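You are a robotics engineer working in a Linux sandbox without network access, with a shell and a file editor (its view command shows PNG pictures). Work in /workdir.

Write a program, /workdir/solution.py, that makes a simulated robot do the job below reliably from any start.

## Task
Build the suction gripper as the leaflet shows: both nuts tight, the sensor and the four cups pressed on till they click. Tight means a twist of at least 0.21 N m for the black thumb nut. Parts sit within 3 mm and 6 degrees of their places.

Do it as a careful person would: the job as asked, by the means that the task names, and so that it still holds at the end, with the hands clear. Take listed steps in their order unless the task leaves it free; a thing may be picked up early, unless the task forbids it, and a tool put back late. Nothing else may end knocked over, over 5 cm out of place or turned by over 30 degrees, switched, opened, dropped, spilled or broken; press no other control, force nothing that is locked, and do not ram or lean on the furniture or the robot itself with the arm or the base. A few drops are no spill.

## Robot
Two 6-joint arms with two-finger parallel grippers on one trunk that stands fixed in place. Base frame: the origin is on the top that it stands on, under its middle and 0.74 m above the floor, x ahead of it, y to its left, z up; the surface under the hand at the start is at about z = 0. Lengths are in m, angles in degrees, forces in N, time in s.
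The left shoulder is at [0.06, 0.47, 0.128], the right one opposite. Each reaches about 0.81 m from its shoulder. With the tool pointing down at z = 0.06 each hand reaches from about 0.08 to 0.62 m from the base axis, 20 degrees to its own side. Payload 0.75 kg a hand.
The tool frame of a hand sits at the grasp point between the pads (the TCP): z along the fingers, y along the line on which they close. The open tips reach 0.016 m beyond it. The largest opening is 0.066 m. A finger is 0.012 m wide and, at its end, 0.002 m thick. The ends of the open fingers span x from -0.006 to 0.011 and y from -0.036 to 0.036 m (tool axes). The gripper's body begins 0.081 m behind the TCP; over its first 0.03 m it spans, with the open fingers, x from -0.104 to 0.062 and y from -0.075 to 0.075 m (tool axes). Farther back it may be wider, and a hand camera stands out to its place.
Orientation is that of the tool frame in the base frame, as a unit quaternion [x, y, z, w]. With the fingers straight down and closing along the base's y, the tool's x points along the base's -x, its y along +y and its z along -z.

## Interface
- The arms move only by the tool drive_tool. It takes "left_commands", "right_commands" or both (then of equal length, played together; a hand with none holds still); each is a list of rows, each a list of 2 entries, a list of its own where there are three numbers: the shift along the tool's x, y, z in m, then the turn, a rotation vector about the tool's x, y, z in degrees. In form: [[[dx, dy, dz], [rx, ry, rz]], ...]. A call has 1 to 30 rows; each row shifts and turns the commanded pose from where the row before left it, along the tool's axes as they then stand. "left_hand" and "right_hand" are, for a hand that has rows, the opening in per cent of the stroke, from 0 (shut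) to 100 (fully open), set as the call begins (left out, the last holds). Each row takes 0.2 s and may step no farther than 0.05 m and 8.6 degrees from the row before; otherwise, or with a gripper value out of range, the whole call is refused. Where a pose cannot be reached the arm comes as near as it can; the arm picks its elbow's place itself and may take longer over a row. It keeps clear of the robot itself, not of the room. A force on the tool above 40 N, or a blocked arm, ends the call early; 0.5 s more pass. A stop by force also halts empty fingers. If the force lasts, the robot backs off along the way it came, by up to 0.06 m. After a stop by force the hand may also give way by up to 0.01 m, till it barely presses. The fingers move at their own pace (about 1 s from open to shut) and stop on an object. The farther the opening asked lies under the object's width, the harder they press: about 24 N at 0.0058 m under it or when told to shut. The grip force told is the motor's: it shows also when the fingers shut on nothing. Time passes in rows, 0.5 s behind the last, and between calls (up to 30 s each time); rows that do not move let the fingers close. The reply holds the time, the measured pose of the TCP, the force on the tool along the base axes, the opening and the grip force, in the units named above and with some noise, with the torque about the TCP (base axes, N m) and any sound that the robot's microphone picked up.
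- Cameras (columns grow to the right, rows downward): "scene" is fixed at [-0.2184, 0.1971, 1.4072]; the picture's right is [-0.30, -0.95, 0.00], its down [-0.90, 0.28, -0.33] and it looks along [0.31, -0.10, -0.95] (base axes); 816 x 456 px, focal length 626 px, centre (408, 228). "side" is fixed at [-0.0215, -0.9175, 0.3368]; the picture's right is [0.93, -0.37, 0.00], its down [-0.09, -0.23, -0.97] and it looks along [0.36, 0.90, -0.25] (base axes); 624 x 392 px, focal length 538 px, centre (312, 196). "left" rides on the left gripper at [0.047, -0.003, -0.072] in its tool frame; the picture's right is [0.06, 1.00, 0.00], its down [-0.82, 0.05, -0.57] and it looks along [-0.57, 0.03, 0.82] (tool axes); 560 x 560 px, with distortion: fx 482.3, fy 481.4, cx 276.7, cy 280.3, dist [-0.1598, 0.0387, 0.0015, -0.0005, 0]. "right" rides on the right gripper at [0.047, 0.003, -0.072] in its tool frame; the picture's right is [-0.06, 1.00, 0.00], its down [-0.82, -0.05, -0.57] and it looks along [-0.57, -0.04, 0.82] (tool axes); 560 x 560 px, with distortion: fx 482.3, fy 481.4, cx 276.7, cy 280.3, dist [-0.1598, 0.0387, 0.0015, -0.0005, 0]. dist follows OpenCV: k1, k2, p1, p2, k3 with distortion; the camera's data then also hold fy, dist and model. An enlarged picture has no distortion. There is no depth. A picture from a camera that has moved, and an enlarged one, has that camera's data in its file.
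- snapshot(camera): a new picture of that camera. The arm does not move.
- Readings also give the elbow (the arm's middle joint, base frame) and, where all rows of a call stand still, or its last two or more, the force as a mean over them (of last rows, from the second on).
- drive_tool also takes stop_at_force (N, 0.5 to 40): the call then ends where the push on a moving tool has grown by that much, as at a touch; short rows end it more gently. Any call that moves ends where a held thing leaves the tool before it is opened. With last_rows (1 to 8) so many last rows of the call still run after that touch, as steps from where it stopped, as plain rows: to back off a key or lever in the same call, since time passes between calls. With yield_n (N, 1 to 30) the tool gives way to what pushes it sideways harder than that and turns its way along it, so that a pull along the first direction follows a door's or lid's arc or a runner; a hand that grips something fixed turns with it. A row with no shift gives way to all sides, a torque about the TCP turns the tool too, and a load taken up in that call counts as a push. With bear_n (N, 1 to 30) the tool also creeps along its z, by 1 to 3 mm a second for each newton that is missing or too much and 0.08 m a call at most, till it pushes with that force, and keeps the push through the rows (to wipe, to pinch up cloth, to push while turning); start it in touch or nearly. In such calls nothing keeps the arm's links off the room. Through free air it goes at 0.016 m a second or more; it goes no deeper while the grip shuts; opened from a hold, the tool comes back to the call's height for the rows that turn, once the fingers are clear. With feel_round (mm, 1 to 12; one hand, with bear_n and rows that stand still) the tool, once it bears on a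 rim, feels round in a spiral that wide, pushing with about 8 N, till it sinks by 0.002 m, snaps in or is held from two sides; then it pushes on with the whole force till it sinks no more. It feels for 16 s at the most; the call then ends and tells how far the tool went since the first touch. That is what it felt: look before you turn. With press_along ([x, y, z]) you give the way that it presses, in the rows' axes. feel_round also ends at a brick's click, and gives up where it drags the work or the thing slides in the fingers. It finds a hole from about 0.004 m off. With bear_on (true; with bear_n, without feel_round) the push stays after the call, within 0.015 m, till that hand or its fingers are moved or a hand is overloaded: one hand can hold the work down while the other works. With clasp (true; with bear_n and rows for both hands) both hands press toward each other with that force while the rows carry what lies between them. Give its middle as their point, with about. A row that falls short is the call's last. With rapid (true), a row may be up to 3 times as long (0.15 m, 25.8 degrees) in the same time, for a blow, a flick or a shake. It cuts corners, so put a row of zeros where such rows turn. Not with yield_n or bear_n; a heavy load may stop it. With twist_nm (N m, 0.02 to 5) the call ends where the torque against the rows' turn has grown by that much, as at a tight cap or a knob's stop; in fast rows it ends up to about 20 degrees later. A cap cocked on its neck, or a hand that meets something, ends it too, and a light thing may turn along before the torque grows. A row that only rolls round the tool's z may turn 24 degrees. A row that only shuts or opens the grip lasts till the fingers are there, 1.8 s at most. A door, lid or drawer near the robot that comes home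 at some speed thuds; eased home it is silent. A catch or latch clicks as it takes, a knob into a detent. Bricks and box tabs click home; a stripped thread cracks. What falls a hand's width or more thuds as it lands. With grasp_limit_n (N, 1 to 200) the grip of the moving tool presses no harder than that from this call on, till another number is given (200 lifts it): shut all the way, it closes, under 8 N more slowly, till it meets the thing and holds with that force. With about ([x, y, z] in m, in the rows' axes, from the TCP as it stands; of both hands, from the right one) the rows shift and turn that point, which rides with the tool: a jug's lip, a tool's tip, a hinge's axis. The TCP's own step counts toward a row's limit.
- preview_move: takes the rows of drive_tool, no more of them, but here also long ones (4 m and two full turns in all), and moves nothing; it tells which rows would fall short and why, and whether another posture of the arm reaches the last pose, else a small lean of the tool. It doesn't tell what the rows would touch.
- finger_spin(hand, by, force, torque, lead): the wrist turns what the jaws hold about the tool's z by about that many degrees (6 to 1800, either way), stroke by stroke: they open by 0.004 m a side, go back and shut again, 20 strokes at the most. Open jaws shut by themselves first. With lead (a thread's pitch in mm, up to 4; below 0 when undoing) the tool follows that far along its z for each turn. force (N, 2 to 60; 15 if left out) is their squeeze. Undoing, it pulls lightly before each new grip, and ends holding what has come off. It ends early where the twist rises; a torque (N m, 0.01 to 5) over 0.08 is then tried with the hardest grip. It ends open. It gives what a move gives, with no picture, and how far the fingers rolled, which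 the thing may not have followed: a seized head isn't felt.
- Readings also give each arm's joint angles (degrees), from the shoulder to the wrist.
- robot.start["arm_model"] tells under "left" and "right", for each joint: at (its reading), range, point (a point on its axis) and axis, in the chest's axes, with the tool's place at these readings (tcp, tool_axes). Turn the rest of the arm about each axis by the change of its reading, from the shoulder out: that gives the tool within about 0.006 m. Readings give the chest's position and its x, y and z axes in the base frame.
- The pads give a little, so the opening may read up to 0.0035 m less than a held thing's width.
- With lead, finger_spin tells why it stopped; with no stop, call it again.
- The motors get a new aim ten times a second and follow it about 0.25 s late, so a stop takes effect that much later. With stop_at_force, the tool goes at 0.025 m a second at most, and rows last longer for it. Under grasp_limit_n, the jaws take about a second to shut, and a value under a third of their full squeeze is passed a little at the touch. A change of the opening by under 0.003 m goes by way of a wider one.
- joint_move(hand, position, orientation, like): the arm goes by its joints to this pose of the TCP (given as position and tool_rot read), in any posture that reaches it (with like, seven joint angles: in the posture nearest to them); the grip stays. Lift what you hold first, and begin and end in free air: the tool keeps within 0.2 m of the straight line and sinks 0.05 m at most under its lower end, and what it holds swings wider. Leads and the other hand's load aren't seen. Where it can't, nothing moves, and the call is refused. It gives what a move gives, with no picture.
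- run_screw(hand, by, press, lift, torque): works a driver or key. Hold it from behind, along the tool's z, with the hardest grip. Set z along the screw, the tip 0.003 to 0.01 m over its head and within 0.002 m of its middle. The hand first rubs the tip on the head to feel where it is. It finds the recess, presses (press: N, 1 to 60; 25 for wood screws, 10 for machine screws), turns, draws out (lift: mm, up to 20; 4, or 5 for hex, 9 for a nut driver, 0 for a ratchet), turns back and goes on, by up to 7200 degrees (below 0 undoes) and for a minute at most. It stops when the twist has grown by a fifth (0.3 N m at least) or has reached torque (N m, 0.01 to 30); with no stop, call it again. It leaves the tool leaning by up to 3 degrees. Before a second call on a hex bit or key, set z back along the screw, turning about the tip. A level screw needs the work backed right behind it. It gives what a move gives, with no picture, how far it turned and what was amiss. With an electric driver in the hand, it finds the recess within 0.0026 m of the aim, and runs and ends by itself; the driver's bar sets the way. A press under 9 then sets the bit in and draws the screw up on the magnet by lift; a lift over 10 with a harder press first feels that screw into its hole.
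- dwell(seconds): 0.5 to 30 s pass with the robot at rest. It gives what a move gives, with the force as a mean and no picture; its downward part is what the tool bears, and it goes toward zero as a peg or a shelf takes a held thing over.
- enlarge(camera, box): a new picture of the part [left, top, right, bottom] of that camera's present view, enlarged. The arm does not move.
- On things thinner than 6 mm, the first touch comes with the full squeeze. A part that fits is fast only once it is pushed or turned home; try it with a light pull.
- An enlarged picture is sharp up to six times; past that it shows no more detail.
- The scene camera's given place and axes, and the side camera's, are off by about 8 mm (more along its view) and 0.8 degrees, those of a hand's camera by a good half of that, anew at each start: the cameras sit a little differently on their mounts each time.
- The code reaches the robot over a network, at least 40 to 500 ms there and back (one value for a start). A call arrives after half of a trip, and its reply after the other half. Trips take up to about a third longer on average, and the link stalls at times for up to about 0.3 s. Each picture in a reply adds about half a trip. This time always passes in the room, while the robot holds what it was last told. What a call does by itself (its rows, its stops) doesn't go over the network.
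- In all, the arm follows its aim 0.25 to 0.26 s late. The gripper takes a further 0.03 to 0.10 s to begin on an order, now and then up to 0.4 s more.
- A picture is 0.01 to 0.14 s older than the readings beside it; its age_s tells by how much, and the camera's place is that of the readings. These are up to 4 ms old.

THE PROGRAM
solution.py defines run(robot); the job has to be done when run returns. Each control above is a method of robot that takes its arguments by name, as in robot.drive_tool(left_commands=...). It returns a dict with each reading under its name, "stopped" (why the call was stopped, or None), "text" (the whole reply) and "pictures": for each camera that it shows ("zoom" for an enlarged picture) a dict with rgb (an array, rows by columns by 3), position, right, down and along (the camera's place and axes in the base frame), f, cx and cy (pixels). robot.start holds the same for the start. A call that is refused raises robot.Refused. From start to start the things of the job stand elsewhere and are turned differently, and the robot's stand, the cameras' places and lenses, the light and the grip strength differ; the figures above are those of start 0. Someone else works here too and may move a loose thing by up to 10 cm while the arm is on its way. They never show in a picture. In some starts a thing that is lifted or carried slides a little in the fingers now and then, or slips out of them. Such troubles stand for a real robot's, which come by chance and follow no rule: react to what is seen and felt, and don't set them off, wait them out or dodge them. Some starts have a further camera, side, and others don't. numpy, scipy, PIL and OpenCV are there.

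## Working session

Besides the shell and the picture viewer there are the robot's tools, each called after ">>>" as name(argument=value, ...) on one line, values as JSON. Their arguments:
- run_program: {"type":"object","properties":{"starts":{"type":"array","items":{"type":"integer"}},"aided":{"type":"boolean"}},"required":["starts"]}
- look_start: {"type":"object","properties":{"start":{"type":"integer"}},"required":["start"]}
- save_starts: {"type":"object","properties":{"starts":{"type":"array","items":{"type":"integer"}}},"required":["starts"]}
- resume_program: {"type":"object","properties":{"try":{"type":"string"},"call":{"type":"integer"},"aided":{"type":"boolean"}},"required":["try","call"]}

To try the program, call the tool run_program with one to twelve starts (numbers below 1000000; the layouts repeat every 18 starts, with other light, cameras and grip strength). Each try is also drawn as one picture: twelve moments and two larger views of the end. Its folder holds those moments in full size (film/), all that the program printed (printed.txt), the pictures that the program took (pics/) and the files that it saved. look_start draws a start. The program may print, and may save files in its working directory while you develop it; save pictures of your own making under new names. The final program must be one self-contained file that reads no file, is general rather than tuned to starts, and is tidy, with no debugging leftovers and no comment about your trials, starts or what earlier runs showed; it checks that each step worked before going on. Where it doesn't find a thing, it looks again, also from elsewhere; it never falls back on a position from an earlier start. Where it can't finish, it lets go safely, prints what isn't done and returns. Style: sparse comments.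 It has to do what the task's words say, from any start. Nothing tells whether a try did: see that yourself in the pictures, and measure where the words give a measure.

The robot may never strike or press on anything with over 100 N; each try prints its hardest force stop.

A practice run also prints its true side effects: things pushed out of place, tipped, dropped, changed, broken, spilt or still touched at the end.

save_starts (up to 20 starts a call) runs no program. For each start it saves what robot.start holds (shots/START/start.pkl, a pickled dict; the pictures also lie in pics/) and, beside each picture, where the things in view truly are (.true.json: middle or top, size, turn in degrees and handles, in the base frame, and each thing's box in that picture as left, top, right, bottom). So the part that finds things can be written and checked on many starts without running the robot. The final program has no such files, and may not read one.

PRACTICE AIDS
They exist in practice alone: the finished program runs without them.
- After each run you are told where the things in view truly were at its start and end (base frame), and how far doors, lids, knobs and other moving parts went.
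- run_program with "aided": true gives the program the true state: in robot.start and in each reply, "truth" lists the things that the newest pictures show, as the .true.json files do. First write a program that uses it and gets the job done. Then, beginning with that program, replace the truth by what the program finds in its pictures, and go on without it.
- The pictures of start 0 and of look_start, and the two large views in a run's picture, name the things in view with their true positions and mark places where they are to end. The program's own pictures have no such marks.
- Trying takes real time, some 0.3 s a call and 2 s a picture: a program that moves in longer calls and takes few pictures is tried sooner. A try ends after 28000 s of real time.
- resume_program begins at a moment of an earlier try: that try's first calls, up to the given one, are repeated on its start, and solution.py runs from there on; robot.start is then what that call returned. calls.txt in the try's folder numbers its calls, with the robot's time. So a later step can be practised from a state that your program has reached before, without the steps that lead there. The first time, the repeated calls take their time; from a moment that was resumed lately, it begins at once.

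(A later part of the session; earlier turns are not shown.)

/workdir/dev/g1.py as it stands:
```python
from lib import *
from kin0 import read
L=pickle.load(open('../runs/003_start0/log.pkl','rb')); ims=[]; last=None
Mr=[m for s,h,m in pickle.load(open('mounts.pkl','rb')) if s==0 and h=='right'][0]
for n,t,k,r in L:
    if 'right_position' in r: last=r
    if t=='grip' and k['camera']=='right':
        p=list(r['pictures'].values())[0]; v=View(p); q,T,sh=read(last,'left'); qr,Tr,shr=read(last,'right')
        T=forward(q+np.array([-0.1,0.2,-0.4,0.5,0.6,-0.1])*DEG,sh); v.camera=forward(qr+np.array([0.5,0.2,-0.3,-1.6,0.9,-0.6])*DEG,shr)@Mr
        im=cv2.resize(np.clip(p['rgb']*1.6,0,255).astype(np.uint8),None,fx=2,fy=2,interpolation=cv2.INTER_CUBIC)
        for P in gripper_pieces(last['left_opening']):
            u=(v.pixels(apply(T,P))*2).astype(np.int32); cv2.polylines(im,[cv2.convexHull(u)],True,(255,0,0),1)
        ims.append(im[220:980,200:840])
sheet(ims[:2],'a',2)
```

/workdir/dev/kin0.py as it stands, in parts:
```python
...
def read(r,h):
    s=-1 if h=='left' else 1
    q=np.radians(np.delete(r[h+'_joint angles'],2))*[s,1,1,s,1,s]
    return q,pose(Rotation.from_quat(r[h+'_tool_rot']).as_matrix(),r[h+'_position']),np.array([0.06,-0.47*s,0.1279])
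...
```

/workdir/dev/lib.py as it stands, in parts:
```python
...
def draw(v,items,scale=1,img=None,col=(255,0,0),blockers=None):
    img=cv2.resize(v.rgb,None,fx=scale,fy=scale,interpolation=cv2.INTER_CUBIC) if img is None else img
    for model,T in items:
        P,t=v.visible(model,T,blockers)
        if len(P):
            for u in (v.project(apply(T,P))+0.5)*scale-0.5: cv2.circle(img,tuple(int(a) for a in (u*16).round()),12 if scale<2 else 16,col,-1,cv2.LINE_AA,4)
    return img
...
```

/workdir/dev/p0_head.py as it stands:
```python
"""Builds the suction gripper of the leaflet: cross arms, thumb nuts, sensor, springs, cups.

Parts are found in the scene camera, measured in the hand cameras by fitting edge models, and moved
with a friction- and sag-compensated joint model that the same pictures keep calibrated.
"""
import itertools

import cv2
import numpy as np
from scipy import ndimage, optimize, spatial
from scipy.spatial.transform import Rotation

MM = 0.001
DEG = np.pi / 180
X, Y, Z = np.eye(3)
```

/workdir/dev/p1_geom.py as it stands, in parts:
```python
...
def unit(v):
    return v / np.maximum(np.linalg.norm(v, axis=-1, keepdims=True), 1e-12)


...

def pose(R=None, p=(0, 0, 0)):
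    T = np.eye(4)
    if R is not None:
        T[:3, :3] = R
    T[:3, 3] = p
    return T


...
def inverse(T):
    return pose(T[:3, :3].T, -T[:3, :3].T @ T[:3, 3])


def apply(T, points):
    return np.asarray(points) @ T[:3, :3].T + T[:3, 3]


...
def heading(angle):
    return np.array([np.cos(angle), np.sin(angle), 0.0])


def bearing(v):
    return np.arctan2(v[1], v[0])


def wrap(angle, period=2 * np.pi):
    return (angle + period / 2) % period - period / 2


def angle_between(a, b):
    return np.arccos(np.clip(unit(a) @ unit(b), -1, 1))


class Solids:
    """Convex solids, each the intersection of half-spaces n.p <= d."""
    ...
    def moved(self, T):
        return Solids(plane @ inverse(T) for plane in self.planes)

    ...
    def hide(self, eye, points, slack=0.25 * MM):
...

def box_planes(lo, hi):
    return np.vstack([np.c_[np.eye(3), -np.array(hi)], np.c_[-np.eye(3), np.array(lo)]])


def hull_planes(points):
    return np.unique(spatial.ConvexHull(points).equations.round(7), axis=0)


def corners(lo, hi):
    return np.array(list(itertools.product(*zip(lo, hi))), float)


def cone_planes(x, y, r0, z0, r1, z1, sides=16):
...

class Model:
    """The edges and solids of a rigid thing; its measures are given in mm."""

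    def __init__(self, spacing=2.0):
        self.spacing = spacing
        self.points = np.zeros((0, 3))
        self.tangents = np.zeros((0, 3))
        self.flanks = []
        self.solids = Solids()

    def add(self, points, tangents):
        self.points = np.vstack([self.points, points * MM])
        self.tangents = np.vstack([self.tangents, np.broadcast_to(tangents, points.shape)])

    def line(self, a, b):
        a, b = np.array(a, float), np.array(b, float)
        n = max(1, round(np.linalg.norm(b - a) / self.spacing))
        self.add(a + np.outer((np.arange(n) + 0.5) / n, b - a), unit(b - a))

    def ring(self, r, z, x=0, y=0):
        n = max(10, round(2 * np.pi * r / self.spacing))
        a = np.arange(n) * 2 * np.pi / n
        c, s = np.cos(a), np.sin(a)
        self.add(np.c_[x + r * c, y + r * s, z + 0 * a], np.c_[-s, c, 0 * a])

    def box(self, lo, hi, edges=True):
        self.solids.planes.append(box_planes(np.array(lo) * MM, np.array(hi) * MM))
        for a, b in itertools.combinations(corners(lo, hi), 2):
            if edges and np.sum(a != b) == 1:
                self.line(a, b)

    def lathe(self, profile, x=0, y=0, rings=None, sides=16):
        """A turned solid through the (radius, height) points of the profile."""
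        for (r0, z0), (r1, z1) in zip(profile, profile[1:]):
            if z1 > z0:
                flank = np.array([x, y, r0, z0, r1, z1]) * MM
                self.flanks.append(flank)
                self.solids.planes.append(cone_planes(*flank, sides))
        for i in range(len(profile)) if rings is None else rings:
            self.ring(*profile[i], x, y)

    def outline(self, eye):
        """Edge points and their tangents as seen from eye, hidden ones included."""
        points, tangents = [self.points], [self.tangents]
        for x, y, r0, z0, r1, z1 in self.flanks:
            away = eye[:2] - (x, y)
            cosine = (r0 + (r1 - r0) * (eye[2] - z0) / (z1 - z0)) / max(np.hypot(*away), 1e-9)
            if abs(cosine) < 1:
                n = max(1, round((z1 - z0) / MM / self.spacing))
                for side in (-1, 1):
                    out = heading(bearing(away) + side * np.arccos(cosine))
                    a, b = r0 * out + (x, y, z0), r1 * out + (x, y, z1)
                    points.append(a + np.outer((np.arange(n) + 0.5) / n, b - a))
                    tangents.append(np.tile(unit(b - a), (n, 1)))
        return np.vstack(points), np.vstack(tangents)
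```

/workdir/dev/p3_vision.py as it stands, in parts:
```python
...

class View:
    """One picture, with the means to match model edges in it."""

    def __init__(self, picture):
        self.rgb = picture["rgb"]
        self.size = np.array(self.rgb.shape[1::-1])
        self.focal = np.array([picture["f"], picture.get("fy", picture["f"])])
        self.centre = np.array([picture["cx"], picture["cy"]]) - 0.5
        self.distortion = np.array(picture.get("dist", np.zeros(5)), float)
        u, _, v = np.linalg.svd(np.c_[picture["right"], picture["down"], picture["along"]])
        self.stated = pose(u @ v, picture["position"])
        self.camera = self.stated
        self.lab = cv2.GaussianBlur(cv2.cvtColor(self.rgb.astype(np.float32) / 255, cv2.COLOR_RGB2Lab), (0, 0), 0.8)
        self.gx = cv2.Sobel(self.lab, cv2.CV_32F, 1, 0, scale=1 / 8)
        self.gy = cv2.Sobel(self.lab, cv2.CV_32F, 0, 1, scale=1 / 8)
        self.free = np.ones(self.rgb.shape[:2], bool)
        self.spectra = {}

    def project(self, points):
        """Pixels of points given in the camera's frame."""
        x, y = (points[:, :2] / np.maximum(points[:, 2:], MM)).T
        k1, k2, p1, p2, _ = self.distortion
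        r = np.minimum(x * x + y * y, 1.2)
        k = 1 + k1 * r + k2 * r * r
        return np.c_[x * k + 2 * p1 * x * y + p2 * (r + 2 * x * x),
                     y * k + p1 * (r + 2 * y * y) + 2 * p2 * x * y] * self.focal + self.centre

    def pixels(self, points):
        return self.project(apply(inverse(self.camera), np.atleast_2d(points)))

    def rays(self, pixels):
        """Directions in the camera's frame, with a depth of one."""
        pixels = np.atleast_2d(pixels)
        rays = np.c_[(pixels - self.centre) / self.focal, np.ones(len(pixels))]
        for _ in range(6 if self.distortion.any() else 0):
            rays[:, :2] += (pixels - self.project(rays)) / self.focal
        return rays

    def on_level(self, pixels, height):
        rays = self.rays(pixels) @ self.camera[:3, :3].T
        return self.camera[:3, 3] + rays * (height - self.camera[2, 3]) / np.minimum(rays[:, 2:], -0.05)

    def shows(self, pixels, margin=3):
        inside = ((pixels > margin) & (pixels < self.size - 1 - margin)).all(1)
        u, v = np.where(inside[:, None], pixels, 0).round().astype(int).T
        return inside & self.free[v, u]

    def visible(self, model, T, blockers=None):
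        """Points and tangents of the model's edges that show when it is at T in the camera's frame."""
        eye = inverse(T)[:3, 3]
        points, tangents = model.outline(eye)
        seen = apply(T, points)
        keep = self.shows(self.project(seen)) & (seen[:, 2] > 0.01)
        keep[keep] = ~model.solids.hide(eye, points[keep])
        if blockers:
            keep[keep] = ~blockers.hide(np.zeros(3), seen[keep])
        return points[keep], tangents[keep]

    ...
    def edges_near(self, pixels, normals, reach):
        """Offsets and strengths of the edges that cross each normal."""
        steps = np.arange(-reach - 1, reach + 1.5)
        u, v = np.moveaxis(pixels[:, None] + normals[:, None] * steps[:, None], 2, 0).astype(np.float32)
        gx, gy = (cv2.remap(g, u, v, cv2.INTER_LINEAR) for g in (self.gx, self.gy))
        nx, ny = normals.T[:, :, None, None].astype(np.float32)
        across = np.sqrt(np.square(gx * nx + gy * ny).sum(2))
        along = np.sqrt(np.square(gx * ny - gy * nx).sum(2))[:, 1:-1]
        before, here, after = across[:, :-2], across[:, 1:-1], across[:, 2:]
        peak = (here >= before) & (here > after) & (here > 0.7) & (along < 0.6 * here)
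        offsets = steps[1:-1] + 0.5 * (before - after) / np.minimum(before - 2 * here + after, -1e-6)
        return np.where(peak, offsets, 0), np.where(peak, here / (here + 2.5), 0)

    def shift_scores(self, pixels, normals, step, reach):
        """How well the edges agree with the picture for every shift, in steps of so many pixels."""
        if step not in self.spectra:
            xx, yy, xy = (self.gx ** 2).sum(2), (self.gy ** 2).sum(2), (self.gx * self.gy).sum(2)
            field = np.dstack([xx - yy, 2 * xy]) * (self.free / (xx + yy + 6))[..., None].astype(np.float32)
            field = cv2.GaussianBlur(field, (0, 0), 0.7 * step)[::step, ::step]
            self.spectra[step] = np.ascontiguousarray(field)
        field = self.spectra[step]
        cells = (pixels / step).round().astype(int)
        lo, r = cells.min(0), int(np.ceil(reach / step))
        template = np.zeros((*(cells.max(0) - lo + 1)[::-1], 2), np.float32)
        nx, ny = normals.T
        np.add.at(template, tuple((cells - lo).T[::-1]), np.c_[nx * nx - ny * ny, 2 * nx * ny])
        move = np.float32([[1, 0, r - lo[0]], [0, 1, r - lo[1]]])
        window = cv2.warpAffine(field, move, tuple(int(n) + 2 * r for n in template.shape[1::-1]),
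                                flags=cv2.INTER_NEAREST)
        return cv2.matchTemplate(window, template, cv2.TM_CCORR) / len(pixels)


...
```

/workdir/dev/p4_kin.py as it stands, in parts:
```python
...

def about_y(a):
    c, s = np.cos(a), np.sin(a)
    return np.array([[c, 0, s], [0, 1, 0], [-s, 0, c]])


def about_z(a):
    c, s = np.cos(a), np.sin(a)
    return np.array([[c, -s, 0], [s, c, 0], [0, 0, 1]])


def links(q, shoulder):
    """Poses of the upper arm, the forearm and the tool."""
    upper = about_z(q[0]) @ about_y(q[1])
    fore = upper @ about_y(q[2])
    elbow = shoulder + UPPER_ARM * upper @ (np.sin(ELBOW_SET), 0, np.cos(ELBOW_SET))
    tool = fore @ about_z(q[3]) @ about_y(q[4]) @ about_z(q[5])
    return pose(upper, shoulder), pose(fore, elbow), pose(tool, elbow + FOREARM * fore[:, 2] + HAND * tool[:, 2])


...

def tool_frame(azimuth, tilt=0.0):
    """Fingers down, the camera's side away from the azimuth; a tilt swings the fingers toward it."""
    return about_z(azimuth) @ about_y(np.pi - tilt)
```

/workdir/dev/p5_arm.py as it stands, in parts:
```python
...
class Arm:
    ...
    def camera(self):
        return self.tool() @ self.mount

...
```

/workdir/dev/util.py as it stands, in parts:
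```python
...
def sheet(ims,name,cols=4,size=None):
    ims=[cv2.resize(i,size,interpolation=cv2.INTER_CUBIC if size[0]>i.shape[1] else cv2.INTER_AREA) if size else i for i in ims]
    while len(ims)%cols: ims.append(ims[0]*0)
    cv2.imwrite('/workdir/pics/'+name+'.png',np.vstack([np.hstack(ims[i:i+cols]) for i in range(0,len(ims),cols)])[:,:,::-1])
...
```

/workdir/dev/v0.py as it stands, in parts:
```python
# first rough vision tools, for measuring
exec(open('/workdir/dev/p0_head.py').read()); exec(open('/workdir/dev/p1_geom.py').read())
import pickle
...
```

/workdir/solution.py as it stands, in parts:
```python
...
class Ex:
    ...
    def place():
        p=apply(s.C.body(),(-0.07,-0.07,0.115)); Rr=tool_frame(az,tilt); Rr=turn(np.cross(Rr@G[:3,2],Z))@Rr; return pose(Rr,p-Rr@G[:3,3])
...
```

```bash
cd /workdir/dev; mkdir -p old; cp p*.py old/; mv cal*.p* f?.py fr* g1.py geo?.py kin0.py v0.py o?.txt T1.pkl mounts.pkl x_[1-6].py x_fric.py t_cal.py old/ 2>/dev/null
python3 - <<'E'
s=open('p0_head.py').read()
s=s.replace("import itertools\n","import collections\nimport itertools\n")
open('p0_head.py','w').write(s)
s=open('p1_geom.py').read()
s=s[:s.index("class Model:")]+'''class Model:
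    """The edges, solids and skin points of a rigid thing; its measures are given in mm."""

    def __init__(self, spacing=2.0, grain=4.0):
        self.spacing, self.grain = spacing, grain
        self.points = self.tangents = self.skin = np.zeros((0, 3))
        self.flanks = []
        self.solids = Solids()

    def add(self, points, tangents):
        self.points = np.vstack([self.points, points * MM])
        self.tangents = np.vstack([self.tangents, np.broadcast_to(tangents, points.shape)])

    def cover(self, points):
        self.skin = np.vstack([self.skin, points * MM])

    def line(self, a, b):
        a, b = np.array(a, float), np.array(b, float)
        n = max(1, round(np.linalg.norm(b - a) / self.spacing))
        self.add(a + np.outer((np.arange(n) + 0.5) / n, b - a), unit(b - a))

    def ring(self, r, z, x=0, y=0):
        out = circle(max(10, round(2 * np.pi * r / self.spacing)))
        self.add(r * out + (x, y, z), np.cross(Z, out))

    def box(self, lo, hi, edges=True):
        self.solids.planes.append(box_planes(np.array(lo) * MM, np.array(hi) * MM))
        self.cover(box_skin(lo, hi, self.grain))
        for a, b in itertools.combinations(corners(lo, hi), 2):
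            if edges and np.sum(a != b) == 1:
                self.line(a, b)

    def lathe(self, profile, x=0, y=0, rings=None, sides=16):
        """A turned solid through the (radius, height) points of the profile."""
        for (r0, z0), (r1, z1) in zip(profile, profile[1:]):
            if z1 > z0:
                flank = np.array([x, y, r0, z0, r1, z1]) * MM
                self.flanks.append(flank)
                self.solids.planes.append(cone_planes(*flank, sides))
        for a, b in zip(profile, profile[1:] + [(0, profile[-1][1])]):
            for r, z in steps(np.array(a), np.array(b), self.grain)[:-1]:
                self.cover(r * circle(4 * int(np.pi * r / self.grain / 2 + 1)) + (x, y, z))
        for i in range(len(profile)) if rings is None else rings:
            self.ring(*profile[i], x, y)

    def join(self, other, T, edges=True):
        """Takes in another model that stands upright at T."""
        self.solids += other.solids.moved(T)
        self.skin = np.vstack([self.skin, apply(T, other.skin)])
        if edges:
            self.points = np.vstack([self.points, apply(T, other.points)])
            self.tangents = np.vstack([self.tangents, other.tangents @ T[:3, :3].T])
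            for flank in other.flanks:
                x, y, z = apply(T, (*flank[:2], 0))
                self.flanks.append(np.r_[x, y, flank[2:] + (0, z, 0, z)])
        return self

    def outline(self, eye):
        """Edge points and their tangents as seen from eye, hidden ones included."""
        points, tangents = [self.points], [self.tangents]
        for x, y, r0, z0, r1, z1 in self.flanks:
            away = eye[:2] - (x, y)
            cosine = (r0 + (r1 - r0) * (eye[2] - z0) / (z1 - z0)) / max(np.hypot(*away), 1e-9)
            if abs(cosine) < 1:
                n = max(1, round((z1 - z0) / MM / self.spacing))
                for side in (-1, 1):
                    out = heading(bearing(away) + side * np.arccos(cosine))
                    a, b = r0 * out + (x, y, z0), r1 * out + (x, y, z1)
                    points.append(a + np.outer((np.arange(n) + 0.5) / n, b - a))
                    tangents.append(np.tile(unit(b - a), (n, 1)))
        return np.vstack(points), np.vstack(tangents)
'''
s=s.replace('''def box_planes(lo, hi):''','''def circle(count):
    return np.array([heading(a) for a in np.arange(count) * 2 * np.pi / count])


def steps(a, b, length):
    return np.linspace(a, b, int(np.ceil(np.linalg.norm(b - a) / length)) + 1)


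def box_skin(lo, hi, grain):
    grid = np.array(list(itertools.product(*(steps(a, b, grain) for a, b in zip(lo, hi)))))
    return grid[(grid[:, :2] == lo[:2]).any(1) | (grid == hi).any(1)]


def box_planes(lo, hi):''')
s=s.replace('''def hull_planes(points):
    return np.unique(spatial.ConvexHull(points).equations.round(7), axis=0)
''','''def hull_planes(points):
    """The faces of the points' hull, and planes that touch its edges and corners."""
    normals = unit(np.array([n for n in itertools.product((-1, 0, 1), repeat=3) if any(n)]))
    normals = np.unique(np.vstack([normals, spatial.ConvexHull(points).equations[:, :3]]).round(7), axis=0)
    return np.c_[normals, -(normals @ points.T).max(1)]
''')
s=s.replace('''def pose(R=None''','''def about_y(a):
    c, s = np.cos(a), np.sin(a)
    return np.array([[c, 0, s], [0, 1, 0], [-s, 0, c]])


def about_z(a):
    c, s = np.cos(a), np.sin(a)
    return np.array([[c, -s, 0], [s, c, 0], [0, 0, 1]])


def tool_frame(azimuth, tilt=0.0):
    """Fingers down, the camera's side away from the azimuth; a tilt swings the fingers toward it."""
    return about_z(azimuth) @ about_y(np.pi - tilt)


def pose(R=None''')
s=s.replace('''def angle_between(a, b):
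    return np.arccos(np.clip(unit(a) @ unit(b), -1, 1))
''','''def lean(T):
    return np.arccos(np.clip(T[2, 2], -1, 1))
''')
open('p1_geom.py','w').write(s)
s=open('p4_kin.py').read()
a=s.index("def about_y"); b=s.index("def links"); s=s[:a]+s[b:]
s=s[:s.index("\n\ndef tool_frame")]
open('p4_kin.py','w').write(s)
E
cat > p2_models.py <<'E'


# ---------------------------------------------------------------- the things

def body_model():
    m = Model(2.5, 6)
    m.lathe([(70, 0), (70, 16.5)], sides=40)
    m.lathe([(30, 16.5), (30, 39)], rings=[0])
    m.box((-99.8, -24.7, 39), (99.8, 24.7, 59))
    m.cover(box_skin((-65, -48, 17), (65, 48, 45), 8))
    m.lathe([(12, 59), (12, 73)])
    m.ring(6.4, 73)
    for k in range(6):
        m.ring(7.1, 18.2, *54 * heading((30 + 60 * k) * DEG)[:2])
    for side in (-1, 1):
        m.lathe([(3.8, 59), (3.8, 87)], 70 * side, rings=[], sides=8)
        m.ring(3.1, 87, 70 * side)
        for foot, way in ((53.5, -1), (86.5, 1)):
            section = [(foot + way * dx, 59 + dz) for dx, dz in ((0, 0), (0, 4), (2, 6), (8, 6), (8, 0))]
            for x, z in section:
                m.line((side * x, -24.7, z), (side * x, 24.7, z))
            for (x, z) in section[1:3]:
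                lo, hi = sorted((side * x, side * section[3][0]))
                m.box((lo, -24.7, 59), (hi, 24.7, z), edges=False)
    return m


def cross_arm_model():
    m = Model(2.0, 5)
    m.box((-85, -15, 0), (85, 15, 16))
    m.ring(4.8, 16)
    for side in (-1, 1):
        m.lathe([(4, 16), (4, 44.5), (3, 44.5), (3, 53.7), (1.8, 55)], 70 * side, rings=[0, 1, 4], sides=8)
    return m


def turned_model(spacing, profile, rings, holes=()):
    m = Model(spacing)
    m.lathe(profile, rings=rings, sides=24)
    for hole in holes:
        m.ring(*hole)
    return m


def board_model(length, width, pegs):
    m = Model(3, 6)
    m.box((-length / 2, -width / 2, 0), (length / 2, width / 2, BOARD / MM))
    for x, y, radius, top in pegs:
        m.lathe([(radius, BOARD / MM), (radius, top)], x, y, rings=[1], sides=8)
    return m


def leaflet_model():
    m = Model(5, 14)
    foot, top, heel = np.array([(-96.5, 0, 0), (27, 0, 265), (96.5, 0, 0)])
    half = 210 * Y
    m.solids.planes.append(hull_planes(np.array([p + half * side for p in (foot, top, heel) for side in (-1, 1)]) * MM))
    for end in (foot, top):
        m.line(end - half, end + half)
    for side in (-1, 1):
        m.line(foot + side * half, top + side * half)
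    for p in np.vstack([steps(foot, top, m.grain), steps(heel, top, 2 * m.grain)]):
        m.cover(steps(p - half, p + half, m.grain))
    return m


def stand_model():
    """The camera's pole and the feet of both arms."""
    m = Model(10, 12)
    m.lathe([(52, 0), (52, 45), (30, 50), (30, 600)])
    for side in (-1, 1):
        m.lathe([(105, 0), (105, 22), (55, 22), (55, 170)], 60, 470 * side)
    return m


Grip = collections.namedtuple("Grip", "G point width angle cost")


def grips(width, height, angles, pad=(4.5, 0, 12.5), slides=(0,)):
    """Pinches a part at a height, the tool at these angles to its axis; G is the part's pose in the tool's frame."""
    found = []
    for angle, slide in itertools.product(angles, slides):
        R = tool_frame(0, angle * DEG)
        G = inverse(pose(R, (np.array([slide, 0, height]) - R @ pad) * MM))
        cost = 0.3 * (min(abs(angle), 180 - abs(angle)) / 45) ** 2 + abs(slide) / 20
        found.append(Grip(G, np.array(pad) * MM, width * MM, angle * DEG, cost))
    return found


class Kind:
    """A sort of part: its shape, the leans at which it rests, its grips, and how far it slides to its seat."""

    def __init__(self, name, model, leans, holds, travel, spins=24):
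        self.name, self.model, self.grips = name, model, holds
        self.leans, self.travel = np.array(leans) * DEG, travel * MM
        self.spins = [pose(about_z(a)) for a in np.arange(spins) * 2 * np.pi / spins]
        self.height = model.skin[:, 2].max()
        self.middle = self.height / 2 * Z

    def resting(self, place, slant=0.0, azimuth=0.0):
        """Its pose with the middle over a place and the lowest point level with it."""
        R = about_z(azimuth) @ about_y(slant)
        return pose(R, np.r_[(place - R @ self.middle)[:2], place[2] - (self.model.skin @ R[2]).min()])


BOARD = 12 * MM
BODY, LEAFLET, STAND = body_model(), leaflet_model(), stand_model()
BOARDS = (board_model(180, 110, [(x, y, 4, 24) for x in (-60, 0, 60) for y in (-30, 30)]),
          board_model(200, 140, [(x, y, 3, 24) for x in (-70, 0) for y in (-37.5, 37.5)] + [(70, 0, 13, 26)]))
FROM_TOP, FROM_BOTTOM = range(-60, 61, 10), [side * a for side in (-1, 1) for a in (125, 130, 140, 150, 160, 180)]
CROSS_ARM = Kind("cross arm", cross_arm_model(), [0],
                 grips(30, 10.5, (-25, -12, 0, 12), (4.2, 0, 13), (-15, 0, 15)), 27, spins=2)
NUT = Kind("thumb nut", turned_model(1.2, [(8, 0), (8, 10), (14.8, 10), (14.8, 22)], [0, 2, 3], [(4.3, 0), (4.3, 22)]),
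           [0, 56, 90, 180], grips(29.5, 12, [0], (0.5, 0, 9)) + grips(29.5, 14.5, [a for a in FROM_TOP if a])
           + grips(29.5, 13.5, FROM_BOTTOM + [-110, -90, -75, 75, 90, 110]), 11)
SENSOR = Kind("sensor", turned_model(1.5, [(6, 0), (6, 12), (9, 12), (9, 58), (9, 68)], [0, 2, 3, 4]),
              [0, 90, 180], grips(18, 47, [*FROM_TOP, -90, 90]) + grips(18, 24, FROM_BOTTOM), 12)
SPRING = Kind("spring", turned_model(1.0, [(7.3, 0), (7.3, 28)], [0, 1], [(5.2, 0), (5.2, 28)]),
              [0, 90], grips(15, 19, FROM_TOP) + grips(15, 14, (-90, -75, 75, 90)), 39)
CUP = Kind("cup", turned_model(1.4, [(9, 0), (9, 12), (16, 18), (12, 22), (16, 26), (12, 30), (20, 37)],
                               [0, 1, 2, 4, 6], [(3.35, 0)]),
           [0, 73, 180], grips(40, 36.5, [*FROM_TOP, -75, 75], (4, 0, 10)) + grips(18, 4.5, FROM_BOTTOM), 10)

FINGER_EDGES = np.array([(17.3, 21.2, -25), (9.75, 0.1, 17.2), (-0.5, -0.1, 16.55), (-19.35, 5.2, -35)])
FINGER_HULL = np.vstack([FINGER_EDGES, corners((0, 0, 16), (10, 2, 17)), corners((-25, 6, -75), (27, 26, -46))])
# The gripper's rail, camera, motor and wrist as boxes in the tool's frame.
BULK = np.array([[(-22, -75, -96), (24, 75, -74)], [(20, -12, -90), (60, 12, -72)],
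                 [(-107, -25, -136), (-30, 25, -92)], [(-36, -32, -220), (28, 32, -85)]]) * MM


def finger_points(points, opening, side):
    return (points * MM + Y * opening / 2) * (1, side, 1)


def fingers_model(opening):
    m = Model(1.5)
    for side in (-1, 1):
        points = finger_points(FINGER_EDGES, opening, side) / MM
        for a, b in zip(points, points[1:]):
            m.line(a, b)
        m.solids.planes.append(hull_planes(finger_points(FINGER_HULL, opening, side)))
    return m
E
python3 - <<'E'
s=open('p3_vision.py').read()
a=s.index("    def __init__(self, picture):"); b=s.index("    def pixels(self, points):")
s=s[:a]+'''    def __init__(self, picture):
        self.rgb = picture["rgb"]
        self.size = np.array(self.rgb.shape[1::-1])
        self.K = np.array([[picture["f"], 0, picture["cx"] - 0.5],
                           [0, picture.get("fy", picture["f"]), picture["cy"] - 0.5], [0, 0, 1]])
        if "dist" in picture:
            maps = cv2.initUndistortRectifyMap(self.K, np.array(picture["dist"], float), None, self.K,
                                               self.rgb.shape[1::-1], cv2.CV_32FC1)
            self.rgb = cv2.remap(self.rgb, *maps, cv2.INTER_CUBIC, borderMode=cv2.BORDER_REPLICATE)
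        u, _, v = np.linalg.svd(np.c_[picture["right"], picture["down"], picture["along"]])
        self.camera = pose(u @ v, picture["position"])
        self.lab = cv2.GaussianBlur(cv2.cvtColor(self.rgb.astype(np.float32) / 255, cv2.COLOR_RGB2Lab), (0, 0), 0.8)
        self.gx = cv2.Sobel(self.lab, cv2.CV_32F, 1, 0, scale=1 / 8)
        self.gy = cv2.Sobel(self.lab, cv2.CV_32F, 0, 1, scale=1 / 8)
        self.free = np.ones(self.rgb.shape[:2], bool)
        self.fields = {}

    def project(self, points):
        """Pixels of points given in the camera's frame."""
        return points[:, :2] / np.maximum(points[:, 2:], MM) * self.K.diagonal()[:2] + self.K[:2, 2]

'''+s[b:]
a=s.index("    def rays(self, pixels):"); b=s.index("    def shows(")
s=s[:a]+'''    def on_level(self, pixels, height):
        pixels = np.atleast_2d(pixels)
        rays = np.c_[pixels, np.ones(len(pixels))] @ (self.camera[:3, :3] @ np.linalg.inv(self.K)).T
        return self.camera[:3, 3] + rays * (height - self.camera[2, 3]) / np.minimum(rays[:, 2:], -0.05)

    def shadow(self, points):
        """The pixels that the hull of points in the camera's frame covers."""
        mask = np.zeros(self.free.shape, np.uint8)
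        points = points[points[:, 2] > 0.005]
        if len(points):
            hull = cv2.convexHull(self.project(points).round().astype(np.int32))
            cv2.fillConvexPoly(mask, hull, 1)
        return mask > 0

    def ignore(self, mask, margin=3):
        self.free &= ~grown(mask, margin)
        self.fields.clear()

'''+s[b:]
a=s.index("    def shift_scores("); b=s.index("        cells = (pixels / step)")
s=s[:a]+'''    def field(self, blur):
        """The direction of the edges near each pixel, as the cosine and sine of twice its angle."""
        if blur not in self.fields:
            xx, yy, xy = (self.gx ** 2).sum(2), (self.gy ** 2).sum(2), (self.gx * self.gy).sum(2)
            field = np.dstack([xx - yy, 2 * xy]) * (self.free / (xx + yy + 6))[..., None].astype(np.float32)
            self.fields[blur] = cv2.GaussianBlur(field, (0, 0), blur)
        return self.fields[blur]

    def shift_scores(self, pixels, normals, step, reach):
        """How well the edges agree with the picture for every shift, in steps of so many pixels."""
        field = np.ascontiguousarray(self.field(0.7 * step)[::step, ::step])
'''+s[b:]
s=s.replace('''        nx, ny = normals.T
        np.add.at(template, tuple((cells - lo).T[::-1]), np.c_[nx * nx - ny * ny, 2 * nx * ny])''','''        np.add.at(template, tuple((cells - lo).T[::-1]), doubled(normals))''')
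s=s.replace('''class View:''','''def grown(mask, radius):
    return cv2.dilate(mask.astype(np.uint8), cv2.getStructuringElement(cv2.MORPH_ELLIPSE, (2 * radius + 1,) * 2)) > 0


def doubled(normals):
    nx, ny = normals.T
    return np.c_[nx * nx - ny * ny, 2 * nx * ny]


class View:''')
s+='''

def scan(views, model, xs, ys, yaws, step):
    """Tries a model at every place and turn of a grid on the table; gives the best poses first."""
    shape = (int(np.ptp(xs) / step) + 1, int(np.ptp(ys) / step) + 1)
    middle = np.array([np.mean(xs), np.mean(ys), 0])
    layers = [np.dstack([v.field(0.5 * step * v.K[0, 0] / v.camera[2, 3]), v.free.astype(np.float32)]) for v in views]
    found = []
    for yaw in yaws:
        T = pose(about_z(yaw), middle)
        eye = apply(inverse(T), np.mean([v.camera[:3, 3] for v in views], 0)) * (1, 1, 1 if len(views) == 1 else 10)
        keep = np.flatnonzero(~model.solids.hide(eye, model.points))
        keep = keep[::1 + len(keep) * len(views) // 300]
        points, tangents = model.points[keep] @ T[:3, :3].T, model.tangents[keep] @ T[:3, :3].T
        total = np.zeros((len(points), *shape[::-1], 2), np.float32)
        for view, layer in zip(views, layers):
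            to_camera = inverse(view.camera)
            ahead = view.on_level(view.size / 2, 0) * (0.5 if len(views) == 1 else 1) + middle * 0.5 * (len(views) == 1)
            normals = doubled(view.normals(to_camera, points * Z + ahead, tangents)[1])
            for point, normal, sums in zip(points, normals, total):
                H = view.K @ np.c_[to_camera[:3, :2] * step, apply(to_camera, point + (xs[0], ys[0], 0))]
                seen = cv2.warpPerspective(layer, H, shape, flags=cv2.INTER_NEAREST | cv2.WARP_INVERSE_MAP)
                sums += cv2.transform(seen, np.array([[*normal, 0], [0, 0, 1]]))
        scores = (total[..., 0] / np.maximum(total[..., 1], 1)).mean(0)
        row, column = np.unravel_index(scores.argmax(), scores.shape)
        found.append((scores.max(), pose(about_z(yaw), (xs[0] + column * step, ys[0] + row * step, 0))))
    return sorted(found, key=lambda entry: -entry[0])
'''
open('p3_vision.py','w').write(s)
E
cat > t_scan.py <<'E'
from lib import *
TR=pickle.load(open('truth18.pkl','rb')); ims=[]
for s in range(18):
    d=pickle.load(open(f'/workdir/shots/{s}/start.pkl','rb')); v=View(d['pictures']['scene']); out=f'{s:2d}'; im=v.rgb.copy()
    for name,M,xs,ys,yaws,step,off in (('gripper body',BODY,(0.05,0.55),(-0.3,0.3),np.arange(0,180,6)*DEG,0.005,0),('leaflet',LEAFLET,(0.38,0.72),(-0.25,0.25),np.arange(-12,13,2)*DEG,0.005,90)):
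        t0=time.time(); f=scan([v],M,xs,ys,yaws,step); T=f[0][1]
        other=[sc for sc,U in f if np.linalg.norm(U[:3,3]-T[:3,3])>0.03 or abs(wrap(bearing(U[:3,0])-bearing(T[:3,0]),np.pi))>0.4]
        tr=[t for t in TR[s] if t['name']==name]
        e=(((T[:2,3]-tr[0]['centre'][:2])/MM).round(),round(wrap(bearing(T[:3,0])-(tr[0]['yaw']+off)*DEG,np.pi)/DEG)) if tr else T[:2,3]
        out+=f' | {f[0][0]:.2f} next {max(other+[0]):.2f} {e} {time.time()-t0:.1f}s'; im=draw(v,[(M,inverse(v.camera)@T)],img=im)
    print(out); ims.append(im)
sheet(ims,'a',4,(400,260))
E
python3 t_scan.py
```

```text
 0 | 0.44 next 0.21 (array([-16.,  23.]), -1) 4.7s | 0.27 next 0.15 (array([ 4., 27.]), 1) 1.2s
 1 | 0.21 next 0.18 (array([ -9., -14.]), -1) 3.7s | 0.47 next 0.20 (array([ 21., -20.]), 0) 0.9s
 2 | 0.39 next 0.18 (array([  7., -12.]), 2) 4.0s | 0.20 next 0.16 (array([  8., -12.]), 0) 1.1s
 3 | 0.46 next 0.21 (array([ 3., 15.]), 2) 3.3s | 0.42 next 0.23 (array([31., 12.]), 0) 0.9s
 4 | 0.46 next 0.20 (array([-3.,  7.]), 0) 3.1s | 0.36 next 0.13 (array([17.,  7.]), -1) 0.8s
 5 | 0.44 next 0.22 (array([ 5., -5.]), 0) 3.0s | 0.25 next 0.22 [ 0.57 -0.04] 0.9s
 6 | 0.46 next 0.24 (array([-12.,  -1.]), -3) 3.1s | 0.42 next 0.22 (array([21.,  0.]), 0) 1.0s
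 7 | 0.46 next 0.19 (array([ 3., -1.]), 4) 2.9s | 0.25 next 0.14 (array([3., 1.]), 2) 0.8s
 8 | 0.44 next 0.22 (array([-33.,  -9.]), 1) 2.6s | 0.48 next 0.21 (array([ -3., -13.]), 0) 0.9s
 9 | 0.43 next 0.21 (array([1., 5.]), 1) 2.9s | 0.20 next 0.11 (array([11.,  0.]), -2) 0.9s
10 | 0.42 next 0.22 (array([-2., 10.]), 0) 2.8s | 0.34 next 0.16 [0.61 0.03] 0.8s
11 | 0.38 next 0.17 (array([-10., -16.]), -1) 2.9s | 0.50 next 0.23 [ 0.64 -0.02] 0.8s
12 | 0.48 next 0.22 (array([-4.,  2.]), -1) 2.8s | 0.21 next 0.20 (array([  26., -105.]), 0) 0.9s
13 | 0.44 next 0.20 (array([ 14., -10.]), 1) 2.8s | 0.46 next 0.27 [0.66 0.01] 1.0s
14 | 0.41 next 0.20 (array([-13.,  -1.]), 0) 3.0s | 0.18 next 0.12 (array([-4.,  0.]), 4) 1.2s
15 | 0.49 next 0.20 (array([10.,  1.]), 1) 3.0s | 0.40 next 0.17 (array([43.,  9.]), 0) 0.9s
16 | 0.34 next 0.18 (array([-3., -7.]), -2) 4.5s | 0.49 next 0.32 (array([ 26., -10.]), 0) 0.9s
17 | 0.39 next 0.18 (array([10.,  6.]), 3) 3.2s | 0.34 next 0.23 [ 0.6  -0.01] 0.8s
```

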